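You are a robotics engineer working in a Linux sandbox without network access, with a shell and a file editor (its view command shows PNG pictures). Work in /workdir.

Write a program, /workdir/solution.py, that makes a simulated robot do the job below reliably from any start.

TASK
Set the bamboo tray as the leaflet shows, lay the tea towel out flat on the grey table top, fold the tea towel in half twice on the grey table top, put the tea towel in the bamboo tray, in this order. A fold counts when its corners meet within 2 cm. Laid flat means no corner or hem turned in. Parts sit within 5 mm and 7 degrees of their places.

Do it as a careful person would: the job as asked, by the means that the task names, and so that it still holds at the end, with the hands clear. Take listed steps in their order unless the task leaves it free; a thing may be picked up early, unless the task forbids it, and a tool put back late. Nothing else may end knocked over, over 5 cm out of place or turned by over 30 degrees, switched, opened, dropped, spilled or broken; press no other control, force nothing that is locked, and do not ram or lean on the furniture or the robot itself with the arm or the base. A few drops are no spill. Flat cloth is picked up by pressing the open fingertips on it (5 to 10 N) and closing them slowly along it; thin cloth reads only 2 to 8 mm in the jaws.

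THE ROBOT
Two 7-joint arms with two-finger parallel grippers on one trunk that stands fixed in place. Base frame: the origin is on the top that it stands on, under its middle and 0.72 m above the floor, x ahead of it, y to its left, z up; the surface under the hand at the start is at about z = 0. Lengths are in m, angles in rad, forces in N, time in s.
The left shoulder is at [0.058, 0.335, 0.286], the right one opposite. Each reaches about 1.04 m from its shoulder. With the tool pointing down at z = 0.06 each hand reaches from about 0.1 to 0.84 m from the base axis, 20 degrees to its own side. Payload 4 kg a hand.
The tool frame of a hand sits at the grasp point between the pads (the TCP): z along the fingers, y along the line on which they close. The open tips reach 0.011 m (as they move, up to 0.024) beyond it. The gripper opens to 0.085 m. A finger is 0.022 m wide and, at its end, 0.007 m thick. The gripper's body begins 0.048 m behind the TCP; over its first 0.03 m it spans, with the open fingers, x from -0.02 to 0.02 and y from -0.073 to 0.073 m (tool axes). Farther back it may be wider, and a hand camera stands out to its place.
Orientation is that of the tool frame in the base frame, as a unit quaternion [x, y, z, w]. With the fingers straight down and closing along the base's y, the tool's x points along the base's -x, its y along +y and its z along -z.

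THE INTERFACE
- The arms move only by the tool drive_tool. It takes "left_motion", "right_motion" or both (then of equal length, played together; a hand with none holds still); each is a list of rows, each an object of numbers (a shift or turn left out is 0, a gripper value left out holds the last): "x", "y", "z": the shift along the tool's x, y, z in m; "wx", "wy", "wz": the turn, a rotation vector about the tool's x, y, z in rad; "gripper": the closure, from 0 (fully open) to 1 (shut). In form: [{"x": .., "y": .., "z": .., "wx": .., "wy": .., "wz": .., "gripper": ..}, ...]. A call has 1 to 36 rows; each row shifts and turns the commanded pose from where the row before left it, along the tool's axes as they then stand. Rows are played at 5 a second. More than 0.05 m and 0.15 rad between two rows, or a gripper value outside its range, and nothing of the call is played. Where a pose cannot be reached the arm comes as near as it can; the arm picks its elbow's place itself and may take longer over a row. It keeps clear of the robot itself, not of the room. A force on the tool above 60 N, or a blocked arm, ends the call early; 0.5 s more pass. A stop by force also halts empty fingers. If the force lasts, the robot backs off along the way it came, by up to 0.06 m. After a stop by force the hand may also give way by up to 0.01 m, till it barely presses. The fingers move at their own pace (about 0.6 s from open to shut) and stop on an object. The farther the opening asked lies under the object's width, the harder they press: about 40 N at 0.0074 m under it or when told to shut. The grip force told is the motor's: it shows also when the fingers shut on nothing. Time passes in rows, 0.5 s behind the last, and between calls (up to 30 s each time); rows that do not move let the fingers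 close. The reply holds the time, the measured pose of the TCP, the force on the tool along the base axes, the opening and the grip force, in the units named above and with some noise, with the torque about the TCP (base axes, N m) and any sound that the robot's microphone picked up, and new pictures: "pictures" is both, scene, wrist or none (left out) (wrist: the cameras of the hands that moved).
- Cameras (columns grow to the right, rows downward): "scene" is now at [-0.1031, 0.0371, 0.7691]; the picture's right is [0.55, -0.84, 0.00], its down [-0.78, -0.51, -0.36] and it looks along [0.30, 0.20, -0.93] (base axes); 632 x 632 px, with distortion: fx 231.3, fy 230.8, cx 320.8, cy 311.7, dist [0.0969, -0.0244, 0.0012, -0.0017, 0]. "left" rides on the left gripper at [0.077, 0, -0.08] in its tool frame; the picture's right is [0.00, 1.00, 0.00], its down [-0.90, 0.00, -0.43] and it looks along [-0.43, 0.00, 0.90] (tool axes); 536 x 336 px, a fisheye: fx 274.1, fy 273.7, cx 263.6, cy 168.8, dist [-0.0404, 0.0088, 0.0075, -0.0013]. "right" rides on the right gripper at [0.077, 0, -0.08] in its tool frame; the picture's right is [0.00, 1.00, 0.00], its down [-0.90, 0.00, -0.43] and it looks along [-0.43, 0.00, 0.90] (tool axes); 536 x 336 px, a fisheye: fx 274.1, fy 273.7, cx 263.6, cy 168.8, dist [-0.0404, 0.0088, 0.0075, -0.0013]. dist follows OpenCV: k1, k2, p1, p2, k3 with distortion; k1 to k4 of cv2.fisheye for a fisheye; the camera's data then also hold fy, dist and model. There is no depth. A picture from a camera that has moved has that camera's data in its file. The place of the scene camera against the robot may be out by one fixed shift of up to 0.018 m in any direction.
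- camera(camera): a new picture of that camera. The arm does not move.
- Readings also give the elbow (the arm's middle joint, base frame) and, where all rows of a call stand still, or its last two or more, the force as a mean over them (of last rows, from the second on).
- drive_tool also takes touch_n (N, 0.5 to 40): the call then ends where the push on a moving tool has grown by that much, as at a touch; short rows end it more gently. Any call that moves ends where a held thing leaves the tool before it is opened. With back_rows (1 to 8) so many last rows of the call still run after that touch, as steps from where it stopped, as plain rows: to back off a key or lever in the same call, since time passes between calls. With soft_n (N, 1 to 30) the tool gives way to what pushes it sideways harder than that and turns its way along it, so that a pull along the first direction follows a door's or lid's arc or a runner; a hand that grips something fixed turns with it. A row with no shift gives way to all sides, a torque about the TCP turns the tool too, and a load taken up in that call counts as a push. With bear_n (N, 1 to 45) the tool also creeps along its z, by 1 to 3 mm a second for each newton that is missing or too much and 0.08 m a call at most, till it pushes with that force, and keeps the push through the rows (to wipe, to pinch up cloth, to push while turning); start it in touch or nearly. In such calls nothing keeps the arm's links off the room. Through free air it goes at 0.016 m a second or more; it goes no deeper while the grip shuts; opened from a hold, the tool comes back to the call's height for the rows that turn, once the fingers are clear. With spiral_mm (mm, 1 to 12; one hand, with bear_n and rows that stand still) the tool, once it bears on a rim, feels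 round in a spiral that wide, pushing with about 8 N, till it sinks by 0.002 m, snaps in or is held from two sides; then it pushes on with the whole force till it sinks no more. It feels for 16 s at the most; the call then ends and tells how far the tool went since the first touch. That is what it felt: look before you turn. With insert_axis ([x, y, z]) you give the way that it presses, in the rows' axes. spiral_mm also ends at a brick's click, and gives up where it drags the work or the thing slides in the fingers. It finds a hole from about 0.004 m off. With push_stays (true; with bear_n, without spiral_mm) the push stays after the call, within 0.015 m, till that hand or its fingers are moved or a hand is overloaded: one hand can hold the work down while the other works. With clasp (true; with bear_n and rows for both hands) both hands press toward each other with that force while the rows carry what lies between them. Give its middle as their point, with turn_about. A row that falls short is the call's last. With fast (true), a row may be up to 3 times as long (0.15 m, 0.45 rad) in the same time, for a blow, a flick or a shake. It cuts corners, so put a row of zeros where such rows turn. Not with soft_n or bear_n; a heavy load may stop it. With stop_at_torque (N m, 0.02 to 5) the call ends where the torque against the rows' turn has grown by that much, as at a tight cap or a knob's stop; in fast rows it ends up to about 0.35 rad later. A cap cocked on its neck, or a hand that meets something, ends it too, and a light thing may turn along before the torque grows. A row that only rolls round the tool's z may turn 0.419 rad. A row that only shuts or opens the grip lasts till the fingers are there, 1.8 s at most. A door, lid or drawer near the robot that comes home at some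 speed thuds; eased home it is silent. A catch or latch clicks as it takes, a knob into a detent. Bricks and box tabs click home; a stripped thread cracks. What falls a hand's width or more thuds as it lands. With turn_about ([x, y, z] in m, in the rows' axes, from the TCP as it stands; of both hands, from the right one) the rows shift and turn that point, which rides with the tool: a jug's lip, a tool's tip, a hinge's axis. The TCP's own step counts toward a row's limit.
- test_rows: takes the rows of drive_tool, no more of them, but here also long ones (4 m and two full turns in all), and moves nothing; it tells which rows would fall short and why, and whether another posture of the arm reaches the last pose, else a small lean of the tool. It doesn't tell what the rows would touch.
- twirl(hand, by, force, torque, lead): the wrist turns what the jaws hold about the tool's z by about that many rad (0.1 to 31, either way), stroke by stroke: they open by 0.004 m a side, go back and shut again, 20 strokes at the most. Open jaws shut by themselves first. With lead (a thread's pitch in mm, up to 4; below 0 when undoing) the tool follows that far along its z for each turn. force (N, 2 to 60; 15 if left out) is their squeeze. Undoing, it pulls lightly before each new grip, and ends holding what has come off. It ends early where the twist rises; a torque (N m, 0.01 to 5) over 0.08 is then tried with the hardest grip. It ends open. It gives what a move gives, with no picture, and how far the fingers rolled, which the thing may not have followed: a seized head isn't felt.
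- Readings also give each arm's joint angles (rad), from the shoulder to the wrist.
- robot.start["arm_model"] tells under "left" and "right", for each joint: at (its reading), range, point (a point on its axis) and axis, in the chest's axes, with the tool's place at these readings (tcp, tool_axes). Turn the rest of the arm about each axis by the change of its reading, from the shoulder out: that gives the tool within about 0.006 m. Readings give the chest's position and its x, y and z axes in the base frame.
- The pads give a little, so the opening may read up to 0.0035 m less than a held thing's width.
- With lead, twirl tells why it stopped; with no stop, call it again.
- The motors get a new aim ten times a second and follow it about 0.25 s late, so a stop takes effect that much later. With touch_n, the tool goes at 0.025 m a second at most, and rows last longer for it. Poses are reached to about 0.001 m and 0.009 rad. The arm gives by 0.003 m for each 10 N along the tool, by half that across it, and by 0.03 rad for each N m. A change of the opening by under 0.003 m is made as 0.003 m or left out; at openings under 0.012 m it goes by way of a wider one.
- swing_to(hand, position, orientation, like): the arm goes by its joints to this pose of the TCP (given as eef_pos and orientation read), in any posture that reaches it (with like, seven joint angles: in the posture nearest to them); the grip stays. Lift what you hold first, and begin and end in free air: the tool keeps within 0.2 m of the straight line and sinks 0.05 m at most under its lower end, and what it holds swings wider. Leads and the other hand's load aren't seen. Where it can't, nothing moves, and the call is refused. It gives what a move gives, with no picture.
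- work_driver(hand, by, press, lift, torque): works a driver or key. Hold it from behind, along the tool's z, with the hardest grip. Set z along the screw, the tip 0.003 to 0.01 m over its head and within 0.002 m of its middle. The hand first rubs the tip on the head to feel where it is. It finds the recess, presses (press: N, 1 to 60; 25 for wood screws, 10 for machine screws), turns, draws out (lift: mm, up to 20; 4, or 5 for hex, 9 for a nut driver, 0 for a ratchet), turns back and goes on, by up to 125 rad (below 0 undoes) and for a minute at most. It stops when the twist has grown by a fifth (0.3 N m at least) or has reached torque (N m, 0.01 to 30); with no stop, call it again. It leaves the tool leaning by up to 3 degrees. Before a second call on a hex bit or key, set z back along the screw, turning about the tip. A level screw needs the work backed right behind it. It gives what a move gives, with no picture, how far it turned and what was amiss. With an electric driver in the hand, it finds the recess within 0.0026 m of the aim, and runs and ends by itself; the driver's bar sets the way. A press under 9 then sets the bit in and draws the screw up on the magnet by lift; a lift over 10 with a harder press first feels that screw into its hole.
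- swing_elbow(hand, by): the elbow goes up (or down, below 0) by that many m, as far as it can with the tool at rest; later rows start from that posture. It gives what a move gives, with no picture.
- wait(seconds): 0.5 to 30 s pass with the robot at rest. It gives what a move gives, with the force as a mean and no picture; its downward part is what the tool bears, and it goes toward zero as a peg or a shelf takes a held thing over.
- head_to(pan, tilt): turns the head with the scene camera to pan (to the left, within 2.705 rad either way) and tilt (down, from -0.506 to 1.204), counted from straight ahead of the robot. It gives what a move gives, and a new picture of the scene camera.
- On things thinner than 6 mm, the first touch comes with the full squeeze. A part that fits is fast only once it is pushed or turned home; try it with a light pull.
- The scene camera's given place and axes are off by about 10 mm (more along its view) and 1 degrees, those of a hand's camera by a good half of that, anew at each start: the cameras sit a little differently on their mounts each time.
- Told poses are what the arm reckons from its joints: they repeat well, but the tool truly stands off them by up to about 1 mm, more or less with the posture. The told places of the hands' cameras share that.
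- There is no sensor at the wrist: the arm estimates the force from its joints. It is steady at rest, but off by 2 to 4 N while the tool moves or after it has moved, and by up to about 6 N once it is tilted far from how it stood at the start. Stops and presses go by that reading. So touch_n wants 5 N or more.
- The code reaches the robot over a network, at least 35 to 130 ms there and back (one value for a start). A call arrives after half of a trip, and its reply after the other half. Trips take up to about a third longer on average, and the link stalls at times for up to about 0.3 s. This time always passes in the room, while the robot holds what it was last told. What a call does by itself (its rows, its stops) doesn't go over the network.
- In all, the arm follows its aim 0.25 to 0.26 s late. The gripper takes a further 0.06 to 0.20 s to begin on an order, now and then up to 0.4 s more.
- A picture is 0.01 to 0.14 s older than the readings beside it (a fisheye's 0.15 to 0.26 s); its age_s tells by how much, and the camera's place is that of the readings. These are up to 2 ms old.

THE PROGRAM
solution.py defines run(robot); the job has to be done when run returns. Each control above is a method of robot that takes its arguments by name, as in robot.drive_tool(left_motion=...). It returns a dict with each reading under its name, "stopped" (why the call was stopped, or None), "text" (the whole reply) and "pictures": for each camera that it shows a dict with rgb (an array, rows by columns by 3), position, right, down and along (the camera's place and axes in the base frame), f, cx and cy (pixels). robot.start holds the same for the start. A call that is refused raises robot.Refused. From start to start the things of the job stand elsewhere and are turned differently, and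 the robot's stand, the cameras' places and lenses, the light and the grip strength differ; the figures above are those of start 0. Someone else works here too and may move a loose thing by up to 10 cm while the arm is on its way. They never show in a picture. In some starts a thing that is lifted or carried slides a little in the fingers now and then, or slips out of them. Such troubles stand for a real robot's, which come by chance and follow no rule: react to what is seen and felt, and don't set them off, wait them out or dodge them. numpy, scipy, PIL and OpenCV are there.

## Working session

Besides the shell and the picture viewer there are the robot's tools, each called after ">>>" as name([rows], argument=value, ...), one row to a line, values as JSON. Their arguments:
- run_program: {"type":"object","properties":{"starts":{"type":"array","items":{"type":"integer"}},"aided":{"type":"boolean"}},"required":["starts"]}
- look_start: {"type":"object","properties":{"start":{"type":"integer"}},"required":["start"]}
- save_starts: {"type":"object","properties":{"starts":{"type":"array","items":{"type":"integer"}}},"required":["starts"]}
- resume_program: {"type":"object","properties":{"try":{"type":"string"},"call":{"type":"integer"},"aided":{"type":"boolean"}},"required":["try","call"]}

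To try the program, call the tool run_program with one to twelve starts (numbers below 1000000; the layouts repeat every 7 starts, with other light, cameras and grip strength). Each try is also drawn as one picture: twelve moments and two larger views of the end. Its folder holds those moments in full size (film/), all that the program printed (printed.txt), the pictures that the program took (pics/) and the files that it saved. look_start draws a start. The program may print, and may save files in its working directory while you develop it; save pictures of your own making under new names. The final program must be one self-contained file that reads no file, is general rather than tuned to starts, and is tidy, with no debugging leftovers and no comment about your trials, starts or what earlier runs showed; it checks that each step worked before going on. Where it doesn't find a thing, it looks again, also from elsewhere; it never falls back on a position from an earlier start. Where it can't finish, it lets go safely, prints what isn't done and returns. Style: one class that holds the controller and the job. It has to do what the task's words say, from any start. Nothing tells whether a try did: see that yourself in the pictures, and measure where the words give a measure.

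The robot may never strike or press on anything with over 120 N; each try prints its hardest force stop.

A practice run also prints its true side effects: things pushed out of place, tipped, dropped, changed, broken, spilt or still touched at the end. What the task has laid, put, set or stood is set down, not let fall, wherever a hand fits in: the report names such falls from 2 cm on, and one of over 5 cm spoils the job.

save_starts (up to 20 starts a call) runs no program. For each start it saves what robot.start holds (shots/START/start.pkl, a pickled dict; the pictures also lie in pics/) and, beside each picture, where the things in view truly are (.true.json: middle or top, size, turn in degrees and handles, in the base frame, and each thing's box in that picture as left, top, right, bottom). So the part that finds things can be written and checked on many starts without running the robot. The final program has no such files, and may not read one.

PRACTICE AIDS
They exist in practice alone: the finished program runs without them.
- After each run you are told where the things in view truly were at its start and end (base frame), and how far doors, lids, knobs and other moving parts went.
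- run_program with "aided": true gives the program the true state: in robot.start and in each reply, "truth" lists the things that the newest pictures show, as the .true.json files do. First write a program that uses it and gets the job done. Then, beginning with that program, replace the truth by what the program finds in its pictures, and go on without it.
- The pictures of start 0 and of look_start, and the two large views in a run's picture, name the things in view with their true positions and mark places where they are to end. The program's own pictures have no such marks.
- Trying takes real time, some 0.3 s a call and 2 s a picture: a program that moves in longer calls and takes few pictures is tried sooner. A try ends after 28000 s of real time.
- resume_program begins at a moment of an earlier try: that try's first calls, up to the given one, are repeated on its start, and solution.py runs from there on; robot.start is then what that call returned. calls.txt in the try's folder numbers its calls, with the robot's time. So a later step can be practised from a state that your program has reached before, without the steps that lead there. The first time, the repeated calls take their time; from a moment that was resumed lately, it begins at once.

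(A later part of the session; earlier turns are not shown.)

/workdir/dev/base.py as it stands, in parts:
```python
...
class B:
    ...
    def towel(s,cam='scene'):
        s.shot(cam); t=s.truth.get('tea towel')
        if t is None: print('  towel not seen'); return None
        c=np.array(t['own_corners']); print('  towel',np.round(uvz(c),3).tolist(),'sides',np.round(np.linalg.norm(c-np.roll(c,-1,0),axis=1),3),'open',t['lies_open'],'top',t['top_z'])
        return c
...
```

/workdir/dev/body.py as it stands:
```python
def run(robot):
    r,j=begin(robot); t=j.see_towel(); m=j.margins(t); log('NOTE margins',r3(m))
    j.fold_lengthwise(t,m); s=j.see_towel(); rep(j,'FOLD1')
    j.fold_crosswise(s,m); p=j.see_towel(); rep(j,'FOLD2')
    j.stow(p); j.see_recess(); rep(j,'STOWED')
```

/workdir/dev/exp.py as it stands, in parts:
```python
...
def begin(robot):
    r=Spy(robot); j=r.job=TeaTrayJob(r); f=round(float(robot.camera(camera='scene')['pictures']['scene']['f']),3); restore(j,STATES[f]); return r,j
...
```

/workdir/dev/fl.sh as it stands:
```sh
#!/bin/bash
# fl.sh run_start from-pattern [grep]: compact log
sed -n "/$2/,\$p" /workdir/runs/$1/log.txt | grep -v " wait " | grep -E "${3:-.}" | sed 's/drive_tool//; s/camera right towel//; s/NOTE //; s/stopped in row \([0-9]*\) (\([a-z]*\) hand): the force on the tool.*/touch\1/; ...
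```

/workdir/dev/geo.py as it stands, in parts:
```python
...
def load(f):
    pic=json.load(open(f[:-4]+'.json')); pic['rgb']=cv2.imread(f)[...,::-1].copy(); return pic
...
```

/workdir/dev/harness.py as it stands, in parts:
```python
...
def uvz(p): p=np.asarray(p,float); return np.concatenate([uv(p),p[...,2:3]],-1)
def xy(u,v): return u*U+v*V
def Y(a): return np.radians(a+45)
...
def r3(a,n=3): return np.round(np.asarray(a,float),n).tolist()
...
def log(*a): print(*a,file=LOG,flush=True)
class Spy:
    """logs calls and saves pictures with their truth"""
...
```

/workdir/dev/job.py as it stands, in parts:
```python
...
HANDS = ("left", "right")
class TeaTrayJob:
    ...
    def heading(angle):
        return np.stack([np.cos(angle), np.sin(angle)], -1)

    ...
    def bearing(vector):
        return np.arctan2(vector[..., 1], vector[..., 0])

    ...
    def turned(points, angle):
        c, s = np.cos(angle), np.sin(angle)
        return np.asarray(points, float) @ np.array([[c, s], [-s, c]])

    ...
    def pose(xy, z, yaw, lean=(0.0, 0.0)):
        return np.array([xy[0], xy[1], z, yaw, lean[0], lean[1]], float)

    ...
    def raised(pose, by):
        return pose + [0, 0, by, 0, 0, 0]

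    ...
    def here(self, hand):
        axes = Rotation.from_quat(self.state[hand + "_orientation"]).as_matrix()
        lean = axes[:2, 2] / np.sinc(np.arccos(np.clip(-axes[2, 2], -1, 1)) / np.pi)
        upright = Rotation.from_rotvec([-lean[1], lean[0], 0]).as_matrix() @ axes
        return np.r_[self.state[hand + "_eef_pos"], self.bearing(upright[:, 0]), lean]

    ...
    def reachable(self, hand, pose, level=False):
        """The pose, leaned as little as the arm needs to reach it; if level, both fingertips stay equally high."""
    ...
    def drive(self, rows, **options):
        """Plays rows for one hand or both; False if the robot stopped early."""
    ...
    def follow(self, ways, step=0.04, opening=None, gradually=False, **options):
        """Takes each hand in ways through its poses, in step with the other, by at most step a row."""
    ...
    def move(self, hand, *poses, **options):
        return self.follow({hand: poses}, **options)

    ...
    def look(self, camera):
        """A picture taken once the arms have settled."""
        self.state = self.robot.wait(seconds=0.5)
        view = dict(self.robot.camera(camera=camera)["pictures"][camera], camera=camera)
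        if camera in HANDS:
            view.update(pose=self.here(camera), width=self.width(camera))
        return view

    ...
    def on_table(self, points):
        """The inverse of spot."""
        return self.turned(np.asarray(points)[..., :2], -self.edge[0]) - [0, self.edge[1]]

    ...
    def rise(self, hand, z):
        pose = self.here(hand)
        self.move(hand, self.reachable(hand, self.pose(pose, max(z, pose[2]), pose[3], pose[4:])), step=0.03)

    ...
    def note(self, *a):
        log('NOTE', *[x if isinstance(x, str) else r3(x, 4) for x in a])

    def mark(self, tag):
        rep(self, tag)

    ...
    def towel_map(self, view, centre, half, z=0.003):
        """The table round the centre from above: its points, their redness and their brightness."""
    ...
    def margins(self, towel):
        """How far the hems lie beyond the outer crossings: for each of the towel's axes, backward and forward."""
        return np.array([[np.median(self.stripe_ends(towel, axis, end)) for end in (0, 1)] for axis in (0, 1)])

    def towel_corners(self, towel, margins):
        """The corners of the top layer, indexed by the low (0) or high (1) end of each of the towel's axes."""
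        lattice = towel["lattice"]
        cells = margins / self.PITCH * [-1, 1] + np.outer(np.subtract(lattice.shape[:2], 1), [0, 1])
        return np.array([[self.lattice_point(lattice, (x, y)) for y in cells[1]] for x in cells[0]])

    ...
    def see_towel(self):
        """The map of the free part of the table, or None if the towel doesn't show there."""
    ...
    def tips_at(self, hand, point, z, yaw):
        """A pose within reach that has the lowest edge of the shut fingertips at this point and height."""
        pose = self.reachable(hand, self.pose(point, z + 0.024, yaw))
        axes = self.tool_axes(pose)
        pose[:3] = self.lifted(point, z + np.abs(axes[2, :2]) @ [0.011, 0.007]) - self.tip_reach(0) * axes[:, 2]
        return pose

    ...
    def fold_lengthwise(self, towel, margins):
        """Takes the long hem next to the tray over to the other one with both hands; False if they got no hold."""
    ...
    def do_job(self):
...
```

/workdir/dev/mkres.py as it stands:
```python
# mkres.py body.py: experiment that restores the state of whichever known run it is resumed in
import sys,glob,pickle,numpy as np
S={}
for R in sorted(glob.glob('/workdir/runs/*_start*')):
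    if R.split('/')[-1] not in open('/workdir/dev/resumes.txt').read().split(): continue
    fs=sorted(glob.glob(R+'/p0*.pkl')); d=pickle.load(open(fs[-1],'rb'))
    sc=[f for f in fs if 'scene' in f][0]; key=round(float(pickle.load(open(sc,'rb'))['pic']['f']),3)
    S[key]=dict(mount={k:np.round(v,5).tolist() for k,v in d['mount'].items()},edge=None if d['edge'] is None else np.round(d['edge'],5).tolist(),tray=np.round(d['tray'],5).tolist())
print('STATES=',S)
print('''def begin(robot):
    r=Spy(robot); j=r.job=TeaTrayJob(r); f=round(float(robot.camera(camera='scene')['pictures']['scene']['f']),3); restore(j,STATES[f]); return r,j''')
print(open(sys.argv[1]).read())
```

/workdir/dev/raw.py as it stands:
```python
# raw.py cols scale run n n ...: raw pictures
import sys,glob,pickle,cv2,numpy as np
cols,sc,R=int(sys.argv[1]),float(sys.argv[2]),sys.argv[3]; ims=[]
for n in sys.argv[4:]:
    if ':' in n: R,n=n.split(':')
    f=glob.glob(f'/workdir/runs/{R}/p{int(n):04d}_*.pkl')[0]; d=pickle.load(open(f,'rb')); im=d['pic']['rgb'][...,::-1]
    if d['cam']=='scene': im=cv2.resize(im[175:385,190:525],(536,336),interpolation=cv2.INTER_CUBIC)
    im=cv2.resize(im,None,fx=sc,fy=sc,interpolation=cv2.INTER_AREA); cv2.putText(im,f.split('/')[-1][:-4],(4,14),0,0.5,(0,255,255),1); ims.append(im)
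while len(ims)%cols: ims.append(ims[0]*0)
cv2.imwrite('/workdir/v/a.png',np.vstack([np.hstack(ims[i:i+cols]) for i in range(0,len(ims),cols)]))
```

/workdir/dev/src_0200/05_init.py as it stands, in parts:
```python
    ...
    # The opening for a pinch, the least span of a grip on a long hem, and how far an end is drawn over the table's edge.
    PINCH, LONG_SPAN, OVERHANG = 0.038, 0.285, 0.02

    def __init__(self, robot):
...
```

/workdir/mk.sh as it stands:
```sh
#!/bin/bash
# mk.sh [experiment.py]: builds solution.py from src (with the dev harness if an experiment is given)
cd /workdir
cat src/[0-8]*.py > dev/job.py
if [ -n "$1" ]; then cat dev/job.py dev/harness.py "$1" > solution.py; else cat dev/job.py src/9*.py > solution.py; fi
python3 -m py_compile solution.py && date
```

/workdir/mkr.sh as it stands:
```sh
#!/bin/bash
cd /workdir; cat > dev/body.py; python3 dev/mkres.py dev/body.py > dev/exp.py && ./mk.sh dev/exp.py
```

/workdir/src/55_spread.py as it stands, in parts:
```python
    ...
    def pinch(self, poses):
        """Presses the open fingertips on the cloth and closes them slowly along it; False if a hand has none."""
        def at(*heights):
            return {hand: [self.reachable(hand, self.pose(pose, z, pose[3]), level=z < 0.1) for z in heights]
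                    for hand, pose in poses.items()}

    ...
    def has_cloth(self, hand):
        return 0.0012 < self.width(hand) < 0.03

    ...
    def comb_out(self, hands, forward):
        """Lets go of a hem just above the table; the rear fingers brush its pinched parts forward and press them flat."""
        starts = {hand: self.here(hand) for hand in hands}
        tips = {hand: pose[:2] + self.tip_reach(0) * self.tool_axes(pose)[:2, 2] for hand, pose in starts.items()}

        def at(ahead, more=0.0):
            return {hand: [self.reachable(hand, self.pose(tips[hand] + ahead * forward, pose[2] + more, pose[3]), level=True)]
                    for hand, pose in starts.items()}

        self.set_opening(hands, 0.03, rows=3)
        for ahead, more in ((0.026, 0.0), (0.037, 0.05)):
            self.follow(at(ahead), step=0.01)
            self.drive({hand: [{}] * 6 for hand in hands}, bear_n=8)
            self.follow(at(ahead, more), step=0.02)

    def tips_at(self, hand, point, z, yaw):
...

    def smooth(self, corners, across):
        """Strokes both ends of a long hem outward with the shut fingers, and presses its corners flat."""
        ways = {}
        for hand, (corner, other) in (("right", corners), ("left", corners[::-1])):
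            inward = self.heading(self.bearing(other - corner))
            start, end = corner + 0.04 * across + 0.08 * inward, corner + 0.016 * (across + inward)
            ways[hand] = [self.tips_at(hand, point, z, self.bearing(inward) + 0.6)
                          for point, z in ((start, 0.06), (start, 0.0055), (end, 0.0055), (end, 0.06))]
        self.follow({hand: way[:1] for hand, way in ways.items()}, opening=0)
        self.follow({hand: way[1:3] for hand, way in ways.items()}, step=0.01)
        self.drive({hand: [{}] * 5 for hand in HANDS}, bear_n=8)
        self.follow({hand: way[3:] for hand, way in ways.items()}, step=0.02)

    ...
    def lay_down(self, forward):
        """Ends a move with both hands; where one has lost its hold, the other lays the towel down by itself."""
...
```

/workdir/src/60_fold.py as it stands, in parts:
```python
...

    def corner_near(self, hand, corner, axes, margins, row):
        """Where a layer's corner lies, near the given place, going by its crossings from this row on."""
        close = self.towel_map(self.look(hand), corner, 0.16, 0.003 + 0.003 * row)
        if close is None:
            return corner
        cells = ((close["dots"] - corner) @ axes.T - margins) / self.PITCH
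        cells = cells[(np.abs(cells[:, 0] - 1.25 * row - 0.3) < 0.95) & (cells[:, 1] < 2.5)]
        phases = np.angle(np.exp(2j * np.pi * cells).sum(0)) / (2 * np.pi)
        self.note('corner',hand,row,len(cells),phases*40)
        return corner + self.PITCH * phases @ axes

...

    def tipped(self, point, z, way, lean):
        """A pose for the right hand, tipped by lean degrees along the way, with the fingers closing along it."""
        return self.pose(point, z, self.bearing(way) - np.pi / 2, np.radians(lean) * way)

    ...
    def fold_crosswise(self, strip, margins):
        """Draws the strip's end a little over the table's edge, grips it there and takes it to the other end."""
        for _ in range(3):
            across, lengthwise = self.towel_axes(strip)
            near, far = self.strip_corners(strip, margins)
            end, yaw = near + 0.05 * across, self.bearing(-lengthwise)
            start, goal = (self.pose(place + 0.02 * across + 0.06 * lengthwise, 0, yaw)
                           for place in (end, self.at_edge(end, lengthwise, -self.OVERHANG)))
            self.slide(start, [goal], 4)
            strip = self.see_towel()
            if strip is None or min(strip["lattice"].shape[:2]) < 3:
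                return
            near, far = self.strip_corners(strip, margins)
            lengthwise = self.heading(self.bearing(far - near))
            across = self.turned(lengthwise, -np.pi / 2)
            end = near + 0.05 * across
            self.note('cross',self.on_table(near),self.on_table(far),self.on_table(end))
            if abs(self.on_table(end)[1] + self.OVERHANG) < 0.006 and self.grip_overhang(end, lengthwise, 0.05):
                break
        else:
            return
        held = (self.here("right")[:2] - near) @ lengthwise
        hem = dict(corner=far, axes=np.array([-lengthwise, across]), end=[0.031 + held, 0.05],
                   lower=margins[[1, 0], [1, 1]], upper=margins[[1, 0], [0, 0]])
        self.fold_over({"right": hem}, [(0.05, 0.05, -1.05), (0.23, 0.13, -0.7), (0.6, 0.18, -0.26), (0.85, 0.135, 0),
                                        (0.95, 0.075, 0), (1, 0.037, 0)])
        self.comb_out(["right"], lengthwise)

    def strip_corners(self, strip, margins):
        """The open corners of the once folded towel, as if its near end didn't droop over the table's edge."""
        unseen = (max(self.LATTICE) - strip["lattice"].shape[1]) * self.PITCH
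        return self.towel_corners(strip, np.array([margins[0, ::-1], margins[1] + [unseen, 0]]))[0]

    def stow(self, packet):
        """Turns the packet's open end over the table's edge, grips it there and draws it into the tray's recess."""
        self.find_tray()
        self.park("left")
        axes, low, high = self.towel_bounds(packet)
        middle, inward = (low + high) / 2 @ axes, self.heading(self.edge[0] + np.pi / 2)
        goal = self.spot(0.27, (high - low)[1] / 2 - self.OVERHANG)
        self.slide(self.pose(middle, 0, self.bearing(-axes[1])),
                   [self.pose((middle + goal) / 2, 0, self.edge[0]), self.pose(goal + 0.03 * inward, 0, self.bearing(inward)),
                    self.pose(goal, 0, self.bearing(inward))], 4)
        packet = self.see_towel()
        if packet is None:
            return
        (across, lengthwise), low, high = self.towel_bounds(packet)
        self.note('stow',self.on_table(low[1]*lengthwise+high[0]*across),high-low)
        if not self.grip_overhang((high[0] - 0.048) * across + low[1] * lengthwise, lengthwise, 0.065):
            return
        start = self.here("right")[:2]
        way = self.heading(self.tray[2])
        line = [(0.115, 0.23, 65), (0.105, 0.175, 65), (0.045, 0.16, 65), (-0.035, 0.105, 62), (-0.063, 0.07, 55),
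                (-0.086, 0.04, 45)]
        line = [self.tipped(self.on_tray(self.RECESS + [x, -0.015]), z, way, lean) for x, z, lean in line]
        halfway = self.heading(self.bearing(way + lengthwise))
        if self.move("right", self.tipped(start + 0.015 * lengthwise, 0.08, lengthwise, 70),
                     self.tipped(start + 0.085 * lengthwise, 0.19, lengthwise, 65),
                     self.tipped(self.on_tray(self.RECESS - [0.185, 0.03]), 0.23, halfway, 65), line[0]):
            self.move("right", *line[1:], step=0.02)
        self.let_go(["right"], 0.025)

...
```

>>> resume_program(try="035_start19", call=264, aided=true)

```text
start 19: the program ran to its end; ended at 648 s after 116 calls; force stops 0; side effects: none; picture: runs/048_start19/film.png
truly, at the start (base frame, m): brewing cup middle [0.388, 0.118, 0.037], turned 35.0 degrees; steel infuser middle [0.258, 0.025, 0.032], turned 35.0 degrees; china lid middle [0.379, 0.01, 0.021], turned 35.0 degrees; tasting bowl middle [0.306, -0.042, 0.027], turned 35.0 degrees; sample jar middle [0.446, 0.054, 0.032], turned 35.0 degrees; sand timer middle [0.32, 0.075, 0.042], turned 35.0 degrees; tea towel middle [0.588, 0.655, 0.017], its own corners [[0.648, 0.542, 0.001], [0.746, 0.611, 0.001], [0.558, 0.821, 0.001], [0.446, 0.727, 0.001]], 43% lying open; grey table top top [0.235, 0.289, 0.0], turned -135.0 degrees; bamboo tray top [0.589, 0.309, 0.006], turned 45.0 degrees; tasting leaflet middle [0.223, 0.575, 0.133], turned 53.0 degrees; bamboo tray middle [0.56, 0.338, 0.012], turned 45.0 degrees; short parts board middle [0.346, 0.039, 0.003], turned 35.0 degrees
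truly, at the end (base frame, m): brewing cup middle [0.413, 0.355, 0.037], turned 60.0 degrees; steel infuser middle [0.413, 0.355, 0.052], turned 92.0 degrees; china lid middle [0.414, 0.355, 0.086], turned 68.0 degrees; tasting bowl middle [0.469, 0.41, 0.027], turned 65.0 degrees; sample jar middle [0.517, 0.458, 0.032], turned 59.0 degrees; sand timer middle [0.554, 0.495, 0.042], turned 64.0 degrees; tea towel middle [0.588, 0.31, 0.015], its own corners [[0.54, 0.204, 0.007], [0.544, 0.21, 0.014], [0.56, 0.225, 0.016], [0.573, 0.227, 0.022]], 25% lying open; grey table top top [0.235, 0.289, 0.0], turned -135.0 degrees; bamboo tray top [0.589, 0.309, 0.006], turned 45.0 degrees; bamboo tray middle [0.56, 0.338, 0.012], turned 45.0 degrees; tasting leaflet middle [0.223, 0.575, 0.133], turned 53.0 degrees
```

```bash
cd /workdir; r=$(ls runs | tail -1); grep NOTE runs/$r/log.txt | cut -c6-200
```

```text
margins [[0.027, 0.014], [0.014, 0.025]]
corner left 0.0 5.0 [0.9333, -3.6883]
corner right 0.0 5.0 [5.8968, 4.5908]
corner left 1.0 5.0 [5.1847, -0.7821]
corner right 1.0 6.0 [-1.202, 1.0738]
REP HELD 18 01:30/-15|34 23:19/1|33 z [1, 5, 28, 1] 0.51 0.028
corner left 0.0 5.0 [-3.3043, -1.8399]
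corner right 0.0 5.0 [1.4284, 1.2912]
corner left 1.0 5.0 [2.572, -1.4892]
corner right 1.0 6.0 [0.6541, 3.0115]
REP HELD 28 01:30/-14|33 23:21/-1|33 z [1, 5, 27, 1] 0.5 0.027
REP FOLD1 41 01:8/-11|21 23:2/-4|4 z [1, 17, 2, 1] 0.51 0.017
cross [0.199, -0.0194] [0.1621, 0.3337] [0.2488, -0.0143]
felt -0.0008
corner right 0.0 6.0 [7.3787, 1.1908]
corner right 1.0 4.0 [-16.352, -1.3944]
REP HELD 63 01:3/-8|10 02:6/-8|32 03:5/-11|29 12:4/1|26 13:2/-2|22 23:1/3|5 z [1, 5, 31, 27] 0.25 0.039
corner right 0.0 5.0 [2.368, 1.5447]
corner right 1.0 3.0 [-13.9714, -3.9667]
REP HELD 69 01:6/-12|21 02:9/-39|53 03:7/-34|45 12:3/-27|33 13:1/-22|25 23:2/-5|9 z [1, 17, 36, 29] 0.25 0.041
corner right 0.0 4.0 [-5.6, 2.5031]
corner right 1.0 2.0 [-10.8327, -7.3201]
REP HELD 75 01:8/-12|21 02:16/-57|69 03:13/-63|69 12:8/-45|49 13:6/-51|52 23:2/6|13 z [1, 17, 37, 26] 0.26 0.04
REP FOLD2 86 01:6/-12|20 02:11/-21|27 03:11/-37|45 12:-4/8|10 13:4/-25|27 23:-0/-17|19 z [1, 16, 15, 24] 0.26 0.031
stow [0.3409, -0.0247] [0.1518, 0.1777]
felt 0.0005
recess [0.0322, 0.0532]
REP STOWED 115 01:7/1|10 02:29/1|30 03:40/-7|43 12:22/-1|22 13:33/-8|35 23:11/-8|14 z [7, 14, 16, 22] 0.25 0.045
```

```bash
cd /workdir && ls runs/048_start19/*.pkl | xargs -n1 basename | tr '\n' ' '; W=150 dev/fl.sh 048_start19 '^29 ' | head -9;  python3 dev/raw.py 3 0.64 048_start19 23 26 41 50 60 63 66 69 86
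```

```text
p0004_right.pkl p0011_left.pkl p0013_right.pkl p0016_left.pkl p0018_right.pkl p0021_left.pkl p0023_right.pkl p0026_left.pkl p0028_right.pkl p0041_right.pkl p0050_right.pkl p0060_right.pkl p0063_right.pkl p0066_right.pkl p0069_right.pkl p0072_right.pkl p0075_right.pkl p0086_right.pkl p0089_left.pkl p0100_right.pkl p0115_right.pkl start.pkl 29  t500/107  l[.1742 .0188 .033] w.0299 F[-.2 1.3 .8] r[.2088 -.2995 .0327] w.0303 F[-.1 .5 -1.0] 
30  t502/115  l[.1561 .0177 .0329] w.0299 F[.0 1.2 .7] r[.1901 -.3006 .0334] w.0303 F[-1.9 2.1 -1.7] 
31  t504/121 {bear_n: 8} l[.1555 .0186 .0269] w.0303 F[-.2 -1.6 5.9] r[.1916 -.3001 .0256] w.0309 F[-1.3 1.0 8.3] 
32  t505/124  l[.1564 .0187 .0312] w.0299 F[.2 -1.1 -1.4] r[.1895 -.3004 .0293] w.0303 F[-.9 1.2 -1.3] 
33  t506/128  l[.1435 .0168 .033] w.0299 F[-.1 .1 -.9] r[.1788 -.3005 .0329] w.0303 F[1.0 2.3 -1.8] 
34  t508/134 {bear_n: 8} l[.1438 .0182 .0264] w.0303 F[-.4 .5 8.2] r[.1814 -.3005 .025] w.0313 F[.6 1.5 7.6] 
35  t509/137  l[.1452 .0175 .0812] w.0299 F[-.8 -1.4 .1] r[.1777 -.3009 .0796] w.0303 F[.0 2.5 -1.7] 
36  t513/140  l[.6803 -.02 .3292] w.0853 F[-2.2 .2 .7] 
37 swing_to t518/143  l[.6798 -.0212 .33] w.0853 F[.4 -.3 .0] 
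```

View /workdir/v/a.png

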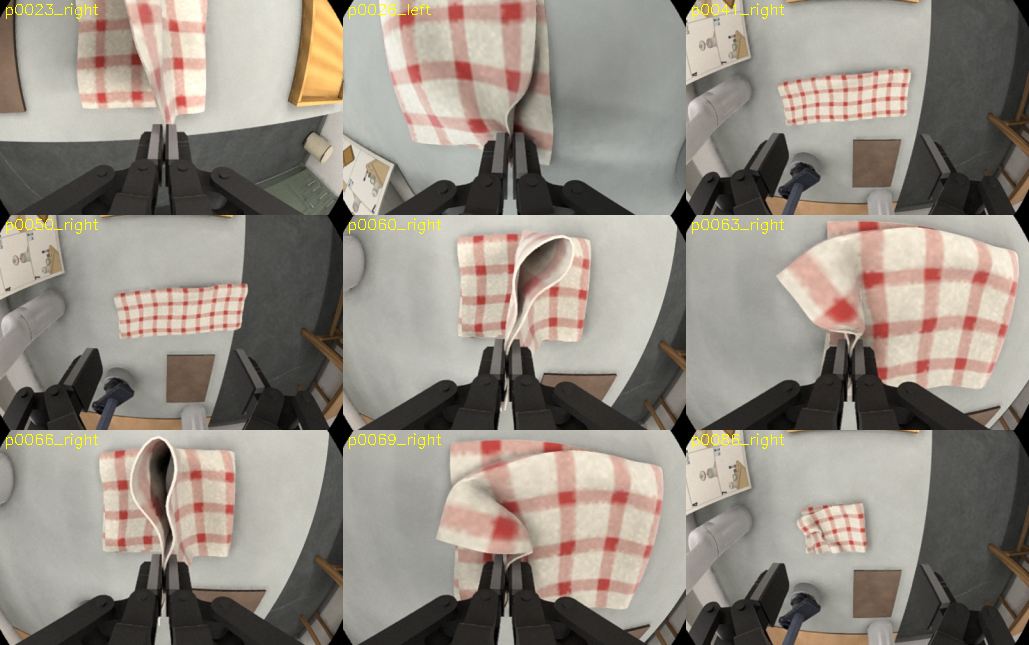

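```bash
cd /workdir && grep -E "^(4|26|41|50|86) camera" runs/048_start19/log.txt | cut -c1-200; W=150 dev/fl.sh 048_start19 '^5 ' | head -5;  W=150 dev/fl.sh 048_start19 '^24 ' | head -1; python3 - <<'E'
import pickle,glob,cv2,numpy as np
ims=[]
for n,(x,y,w) in ((26,(150,100,240)),(41,(130,140,80)),(50,(160,140,80)),(60,(160,110,110))):
    d=pickle.load(open(glob.glob(f'/workdir/runs/048_start19/p{n:04d}_*.pkl')[0],'rb')); im=d['pic']['rgb'][y:y+w*3//4,x:x+w,::-1]
    ims.append(cv2.resize(im,(480,360),interpolation=cv2.INTER_CUBIC))
cv2.imwrite('/workdir/v/a.png',np.vstack([np.hstack(ims[:2]),np.hstack(ims[2:])]))
E
```

```text
4 camera right towel [[0.158, 0.024, 0.001], [0.433, 0.035, 0.004], [0.45, -0.317, 0.008], [0.173, -0.322, 0.001]] 1.0 0.011
26 camera left towel [[0.154, 0.038, 0.001], [0.184, 0.024, 0.005], [0.211, -0.312, 0.027], [0.191, -0.311, 0.001]] 0.5 0.027
41 camera right towel [[0.154, 0.042, 0.001], [0.162, 0.032, 0.017], [0.192, -0.315, 0.002], [0.19, -0.312, 0.001]] 0.51 0.017
50 camera right towel [[0.162, -0.023, 0.001], [0.17, -0.033, 0.017], [0.198, -0.382, -0.004], [0.196, -0.378, -0.005]] 0.52 0.017
86 camera right towel [[0.165, -0.022, 0.001], [0.171, -0.034, 0.016], [0.175, -0.042, 0.015], [0.175, -0.059, 0.024]] 0.26 0.031
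5  t474/11  l[.4146 .0192 .0376] w.0384 F[1.6 -.5 1.2] r[.4336 -.2976 .0377] w.0381 F[.3 1.4 -1.4] 
6  t475/13 {touch_n: 5} l[.4161 .0189 .0271] w.0384 F[.4 -.6 1.4] r[.433 -.2995 .0268] w.0381 F[-1.1 4.4 .6] 
7  t479/24 {bear_n: 8} l[.4156 .0192 .0268] w.0071 F[.2 -.6 9.1] r[.4355 -.2978 .0268] w.0065 F[-3.0 4.0 7.7] 
8  t479/26  l[.4158 .0188 .0329] w.0027 F[1.8 -.2 .1] r[.4337 -.2976 .0285] w.0031 F[-2.5 3.6 1.0] 
9  t483/38  l[.2396 .0151 .1071] w.0027 F[-1.5 -.7 .0] r[.2578 -.3036 .1077] w.002 F[.8 3.5 -1.7] 
24  t495/89  l[.175 .0187 .0329] w.0027 F[1.3 -.3 2.1] r[.209 -.2995 .0326] w.0024 F[.0 .3 .0] 
```

View /workdir/v/a.png

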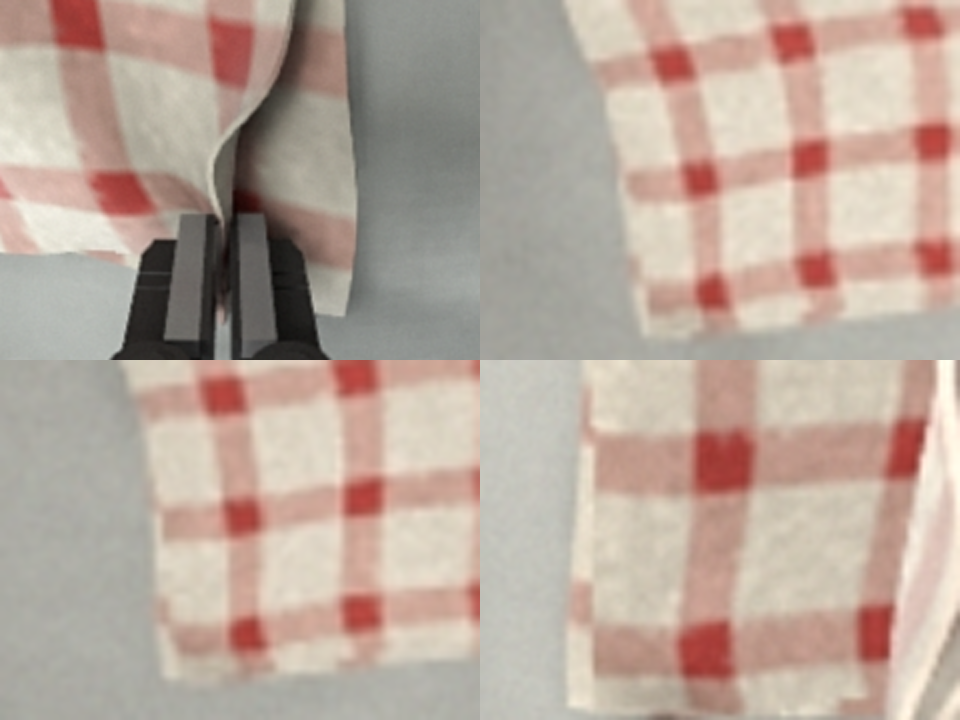

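```bash
cd /workdir && cat > dev/b4.py <<'E'
def run(robot):
    r,j=begin(robot); t=j.see_towel(); m=j.margins(t); j.fold_lengthwise(t,m); L,R=HANDS
    def C(tag):
        r.camera(camera='scene'); c=np.array(r.truth['tea towel']['own_corners']); log('NOTE',tag,r.n,r3(uvz(c[:2]))); return c[1]
    def press(off,force,rows,tag):
        c=C('before'); p=c[:2]+xy(*off); yaw=Y(-90)
        j.move(L,j.tips_at(L,p,0.04,yaw),opening=0); j.move(L,j.tips_at(L,p,0.006,yaw),step=0.01)
        j.drive({L:[{}]*rows},bear_n=force); log('NOTE tips',r3(uvz(j.here(L)),4)); C(tag+' on'); j.rise(L,0.07); C(tag+' off')
    press((0.0,0.0),8,6,'light')
    press((0.008,-0.008),30,25,'hard')
    c=C('before'); j.rise(R,0.1); a=c[:2]+xy(0.06,-0.13)
    j.move(R,j.tips_at(R,a,0.06,Y(-90)),opening=0); j.move(R,j.tips_at(R,a,0.007,Y(-90)),step=0.01); j.drive({R:[{}]*8},bear_n=15,push_stays=True)
    s=c[:2]+xy(0.02,-0.035); e=c[:2]+xy(-0.015,0.025)
    j.move(L,j.tips_at(L,s,0.04,Y(150))); j.move(L,j.tips_at(L,s,0.006,Y(150)),step=0.01); j.drive({L:[{}]*5},bear_n=4)
    z=j.here(L)[2]; j.move(L,j.pose(e,z,Y(150)),step=0.005,bear_n=4); j.rise(L,0.07); C('stroke')
    j.rise(R,0.1); j.move(L,j.pose(c[:2]+xy(0.0,0.02),0.06,Y(180))); look(j,L)
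E
./mkr.sh < dev/b4.py
```

```text
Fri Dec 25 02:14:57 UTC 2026
```

>>> resume_program(try="035_start19", call=264, aided=true)

```text
start 19: the program ran to its end; ended at 553 s after 55 calls; force stops 0; side effects: none; picture: runs/049_start19/film.png
truly, at the start (base frame, m): brewing cup middle [0.388, 0.118, 0.037], turned 35.0 degrees; steel infuser middle [0.258, 0.025, 0.032], turned 35.0 degrees; china lid middle [0.379, 0.01, 0.021], turned 35.0 degrees; tasting bowl middle [0.306, -0.042, 0.027], turned 35.0 degrees; sample jar middle [0.446, 0.054, 0.032], turned 35.0 degrees; sand timer middle [0.32, 0.075, 0.042], turned 35.0 degrees; tea towel middle [0.588, 0.655, 0.017], its own corners [[0.648, 0.542, 0.001], [0.746, 0.611, 0.001], [0.558, 0.821, 0.001], [0.446, 0.727, 0.001]], 43% lying open; grey table top top [0.235, 0.289, 0.0], turned -135.0 degrees; bamboo tray top [0.589, 0.309, 0.006], turned 45.0 degrees; tasting leaflet middle [0.223, 0.575, 0.133], turned 53.0 degrees; bamboo tray middle [0.56, 0.338, 0.012], turned 45.0 degrees; short parts board middle [0.346, 0.039, 0.003], turned 35.0 degrees
truly, at the end (base frame, m): brewing cup middle [0.413, 0.355, 0.037], turned 60.0 degrees; tea towel middle [0.268, 0.075, 0.003], its own corners [[0.082, 0.137, 0.001], [0.095, 0.135, 0.013], [0.36, -0.086, 0.002], [0.36, -0.083, 0.001]], 51% lying open; grey table top top [0.235, 0.289, 0.0], turned -135.0 degrees; short parts board middle [0.162, -0.173, 0.003], turned 44.0 degrees; bamboo tray middle [0.56, 0.338, 0.012], turned 45.0 degrees
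```

```bash
cd /workdir; r=$(ls runs | tail -1); grep NOTE runs/$r/log.txt | cut -c6-200
```

```text
corner left 0.0 6.0 [-2.8627, -3.6299]
corner right 0.0 6.0 [8.0557, 4.6911]
corner left 1.0 5.0 [4.5448, -2.9192]
corner right 1.0 6.0 [-0.3912, 4.7101]
REP HELD 18 01:34/-6|35 23:13/-2|27 z [1, 8, 24, 1] 0.5 0.024
before 26 [[0.155, 0.039, 0.001], [0.163, 0.028, 0.018]]
tips [0.1611, 0.0254, 0.0269]
light on 30 [[0.156, 0.04, 0.001], [0.162, 0.029, 0.001]]
light off 32 [[0.155, 0.039, 0.001], [0.163, 0.028, 0.012]]
before 33 [[0.155, 0.039, 0.001], [0.163, 0.028, 0.012]]
tips [0.1693, 0.0181, 0.027]
hard on 37 [[0.155, 0.04, 0.001], [0.161, 0.031, 0.002]]
hard off 39 [[0.155, 0.04, 0.001], [0.162, 0.029, 0.012]]
before 40 [[0.155, 0.04, 0.001], [0.162, 0.029, 0.012]]
stroke 50 [[0.154, 0.038, 0.001], [0.162, 0.028, 0.013]]
```

```bash
cd /workdir && python3 - <<'E'
s=open('src/60_fold.py').read()
a=s.index('    def corner_near'); b=s.index('    def tipped')
s=s[:a]+'''    def corner_near(self, close, corner, axes, margins, row):
        """Where a layer's corner lies near the given place, going by the crossings from this row on in a close map."""
        if close is None:
            return corner
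        cells = ((close["dots"] - corner) @ axes.T - margins) / self.PITCH
        cells = cells[(np.abs(cells[:, 0] - 1.25 * row - 0.3) < 0.95) & (cells[:, 1] < 2.5)]
        return corner + self.PITCH * np.angle(np.exp(2j * np.pi * cells).sum(0)) / (2 * np.pi) @ axes

    def corner_axes(self, corners):
        """For the far and the near corner of the long hem next to the robot: the ways across and along the towel."""
        lengthwise = self.heading(self.bearing(corners[0] - corners[1]))
        return np.array([[self.turned(lengthwise, -np.pi / 2), sense * lengthwise] for sense in (-1, 1)])

    def hem_corners(self, corners, margins, layer):
        """The two corners of the lower (0) or upper (1) layer near these places, as the hands' cameras see them."""
        maps = [self.towel_map(self.look(hand), corner, 0.16, 0.003 + 0.003 * layer) for hand, corner in zip(HANDS, corners)]
        found = corners
        for _ in range(2 - layer):
            found = np.array([self.corner_near(close, corner, axes, (margins[0, layer], margin), layer)
                              for close, corner, axes, margin in zip(maps, found, self.corner_axes(found), margins[1, ::-1])])
        return found

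    def fold_lengthwise(self, towel, margins):
        """Takes the long hem next to the tray over to the other one with both hands; False if they got no hold.

        The hem is lifted and laid on anew till the crossings show that its corners will meet the lower ones.
        """
        lower, upper = self.towel_corners(towel, margins)[:, ::-1]
        axes = self.corner_axes(lower)
        if not self.pinch({hand: self.pose(corner + [-0.016, self.INSET] @ ways, 0, self.bearing(ways[1]))
                           for hand, corner, ways in zip(HANDS, upper, axes)}):
            return False
        starts, lower, ends = [self.here(hand) for hand in HANDS], lower + 0.01 * axes[:, 0], np.tile([0.018, self.INSET], (2, 1))

        def follow_arc(stations):
            self.follow({hand: [self.reachable(hand, self.pose(start[:2] + part * (corner + end @ ways - start[:2]), z,
                                                               start[3], lean * ways[0])) for part, z, lean in stations]
                         for hand, start, corner, end, ways in zip(HANDS, starts, lower, ends, axes)}, step=0.02)

        arc = [(0.1, 0.06, 0), (0.3, 0.11, 0), (0.5, 0.13, 0.1), (0.75, 0.108, 0.22), (0.93, 0.062, 0.31), (1, 0.033, 0.31)]
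        for approach in (arc[:4], arc[4:2:-1], arc[4:2:-1]):
            follow_arc(approach)
            lower = self.hem_corners(lower, margins, 0)
            axes = self.corner_axes(lower)
            follow_arc(arc[4:])
            misses = np.einsum("hij,hj->hi", axes, self.hem_corners(lower, margins, 1) - lower)
            self.note('misses',misses*1e3,self.on_table(lower)); self.mark('HELD')
            if np.abs(misses).max() < 0.005 or not all(self.has_cloth(hand) for hand in HANDS):
                break
            ends -= np.clip(misses, [-0.02, -0.005], [0.02, 0.005])
        if self.lay_down(-axes[0, 0]):
            self.press(lower + np.array([0.009, 0.009]) @ axes, axes[:, 1])
        return True

'''+s[b:]
a=s.index('        held = (self.here("right")'); b=s.index('    def strip_corners')
s=s[:a]+'''        start = self.here("right")[:2]
        goal = far + 0.05 * across - (0.031 + (start - near) @ lengthwise) * lengthwise
        way = [(0.05, 0.05, 60), (0.23, 0.13, 40), (0.6, 0.18, 15), (0.87, 0.135, 0), (0.95, 0.075, 0), (1, 0.037, 0)]
        self.move("right", *(self.tipped(start + part * (goal - start), z, lengthwise, lean) for part, z, lean in way), step=0.02)
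        self.comb_out(["right"], lengthwise)

'''+s[b:]
open('src/60_fold.py','w').write(s)
s=open('src/55_spread.py').read()
a=s.index('    def smooth')
s=s[:a]+'''    def press(self, points, ways):
        """Presses the shut fingertips of both hands on these points, with their cameras out along these ways."""
        poses = {hand: self.tips_at(hand, point, 0.007, self.bearing(way)) for hand, point, way in zip(HANDS, points, ways)}
        self.follow({hand: [self.raised(pose, 0.035)] for hand, pose in poses.items()}, opening=0)
        self.follow({hand: [pose] for hand, pose in poses.items()}, step=0.01)
        self.drive({hand: [{}] * 6 for hand in HANDS}, bear_n=8)
        self.follow({hand: [self.raised(pose, 0.05)] for hand, pose in poses.items()}, step=0.02)

'''+s[a:]
s=s.replace('''        for ahead, more in ((0.026, 0.0), (0.037, 0.05)):
            self.follow(at(ahead), step=0.01)
            self.drive({hand: [{}] * 6 for hand in hands}, bear_n=8)
            self.follow(at(ahead, more), step=0.02)
''','''        self.follow(at(0.032), step=0.01)
        self.drive({hand: [{}] * 6 for hand in hands}, bear_n=8)
        self.follow(at(0.032, 0.05), step=0.02)
''')
open('src/55_spread.py','w').write(s)
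s=open('src/05_init.py').read()
s=s.replace("PINCH, LONG_SPAN, OVERHANG = 0.038, 0.285, 0.02","PINCH, LONG_SPAN, OVERHANG = 0.038, 0.285, 0.02\n    INSET = 0.018")
open('src/05_init.py','w').write(s)
E
cat > dev/full.py <<'E'
def run(robot):
    r=Spy(robot); j=r.job=TeaTrayJob(r); j.INSET=0.018 if int(robot.start['pictures']['scene']['f']*1000)%2 else 0.03; log('NOTE inset',j.INSET); j.do_job()
E
./mk.sh dev/full.py; cat dev/notes.sh
```

```text
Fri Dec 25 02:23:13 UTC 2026
#!/bin/bash
# notes.sh run [pattern]
cd /workdir; date; for d in runs/$1_start*; do echo "== $d"; grep -E "${2:-NOTE|REFUSED|reach}" $d/log.txt | sed 's/NOTE //; s, q\[[^]]*\],,g; s/drive_tool//' | cut -c1-200 | tr '\n' ';' | tr -d ','; echo; done
```

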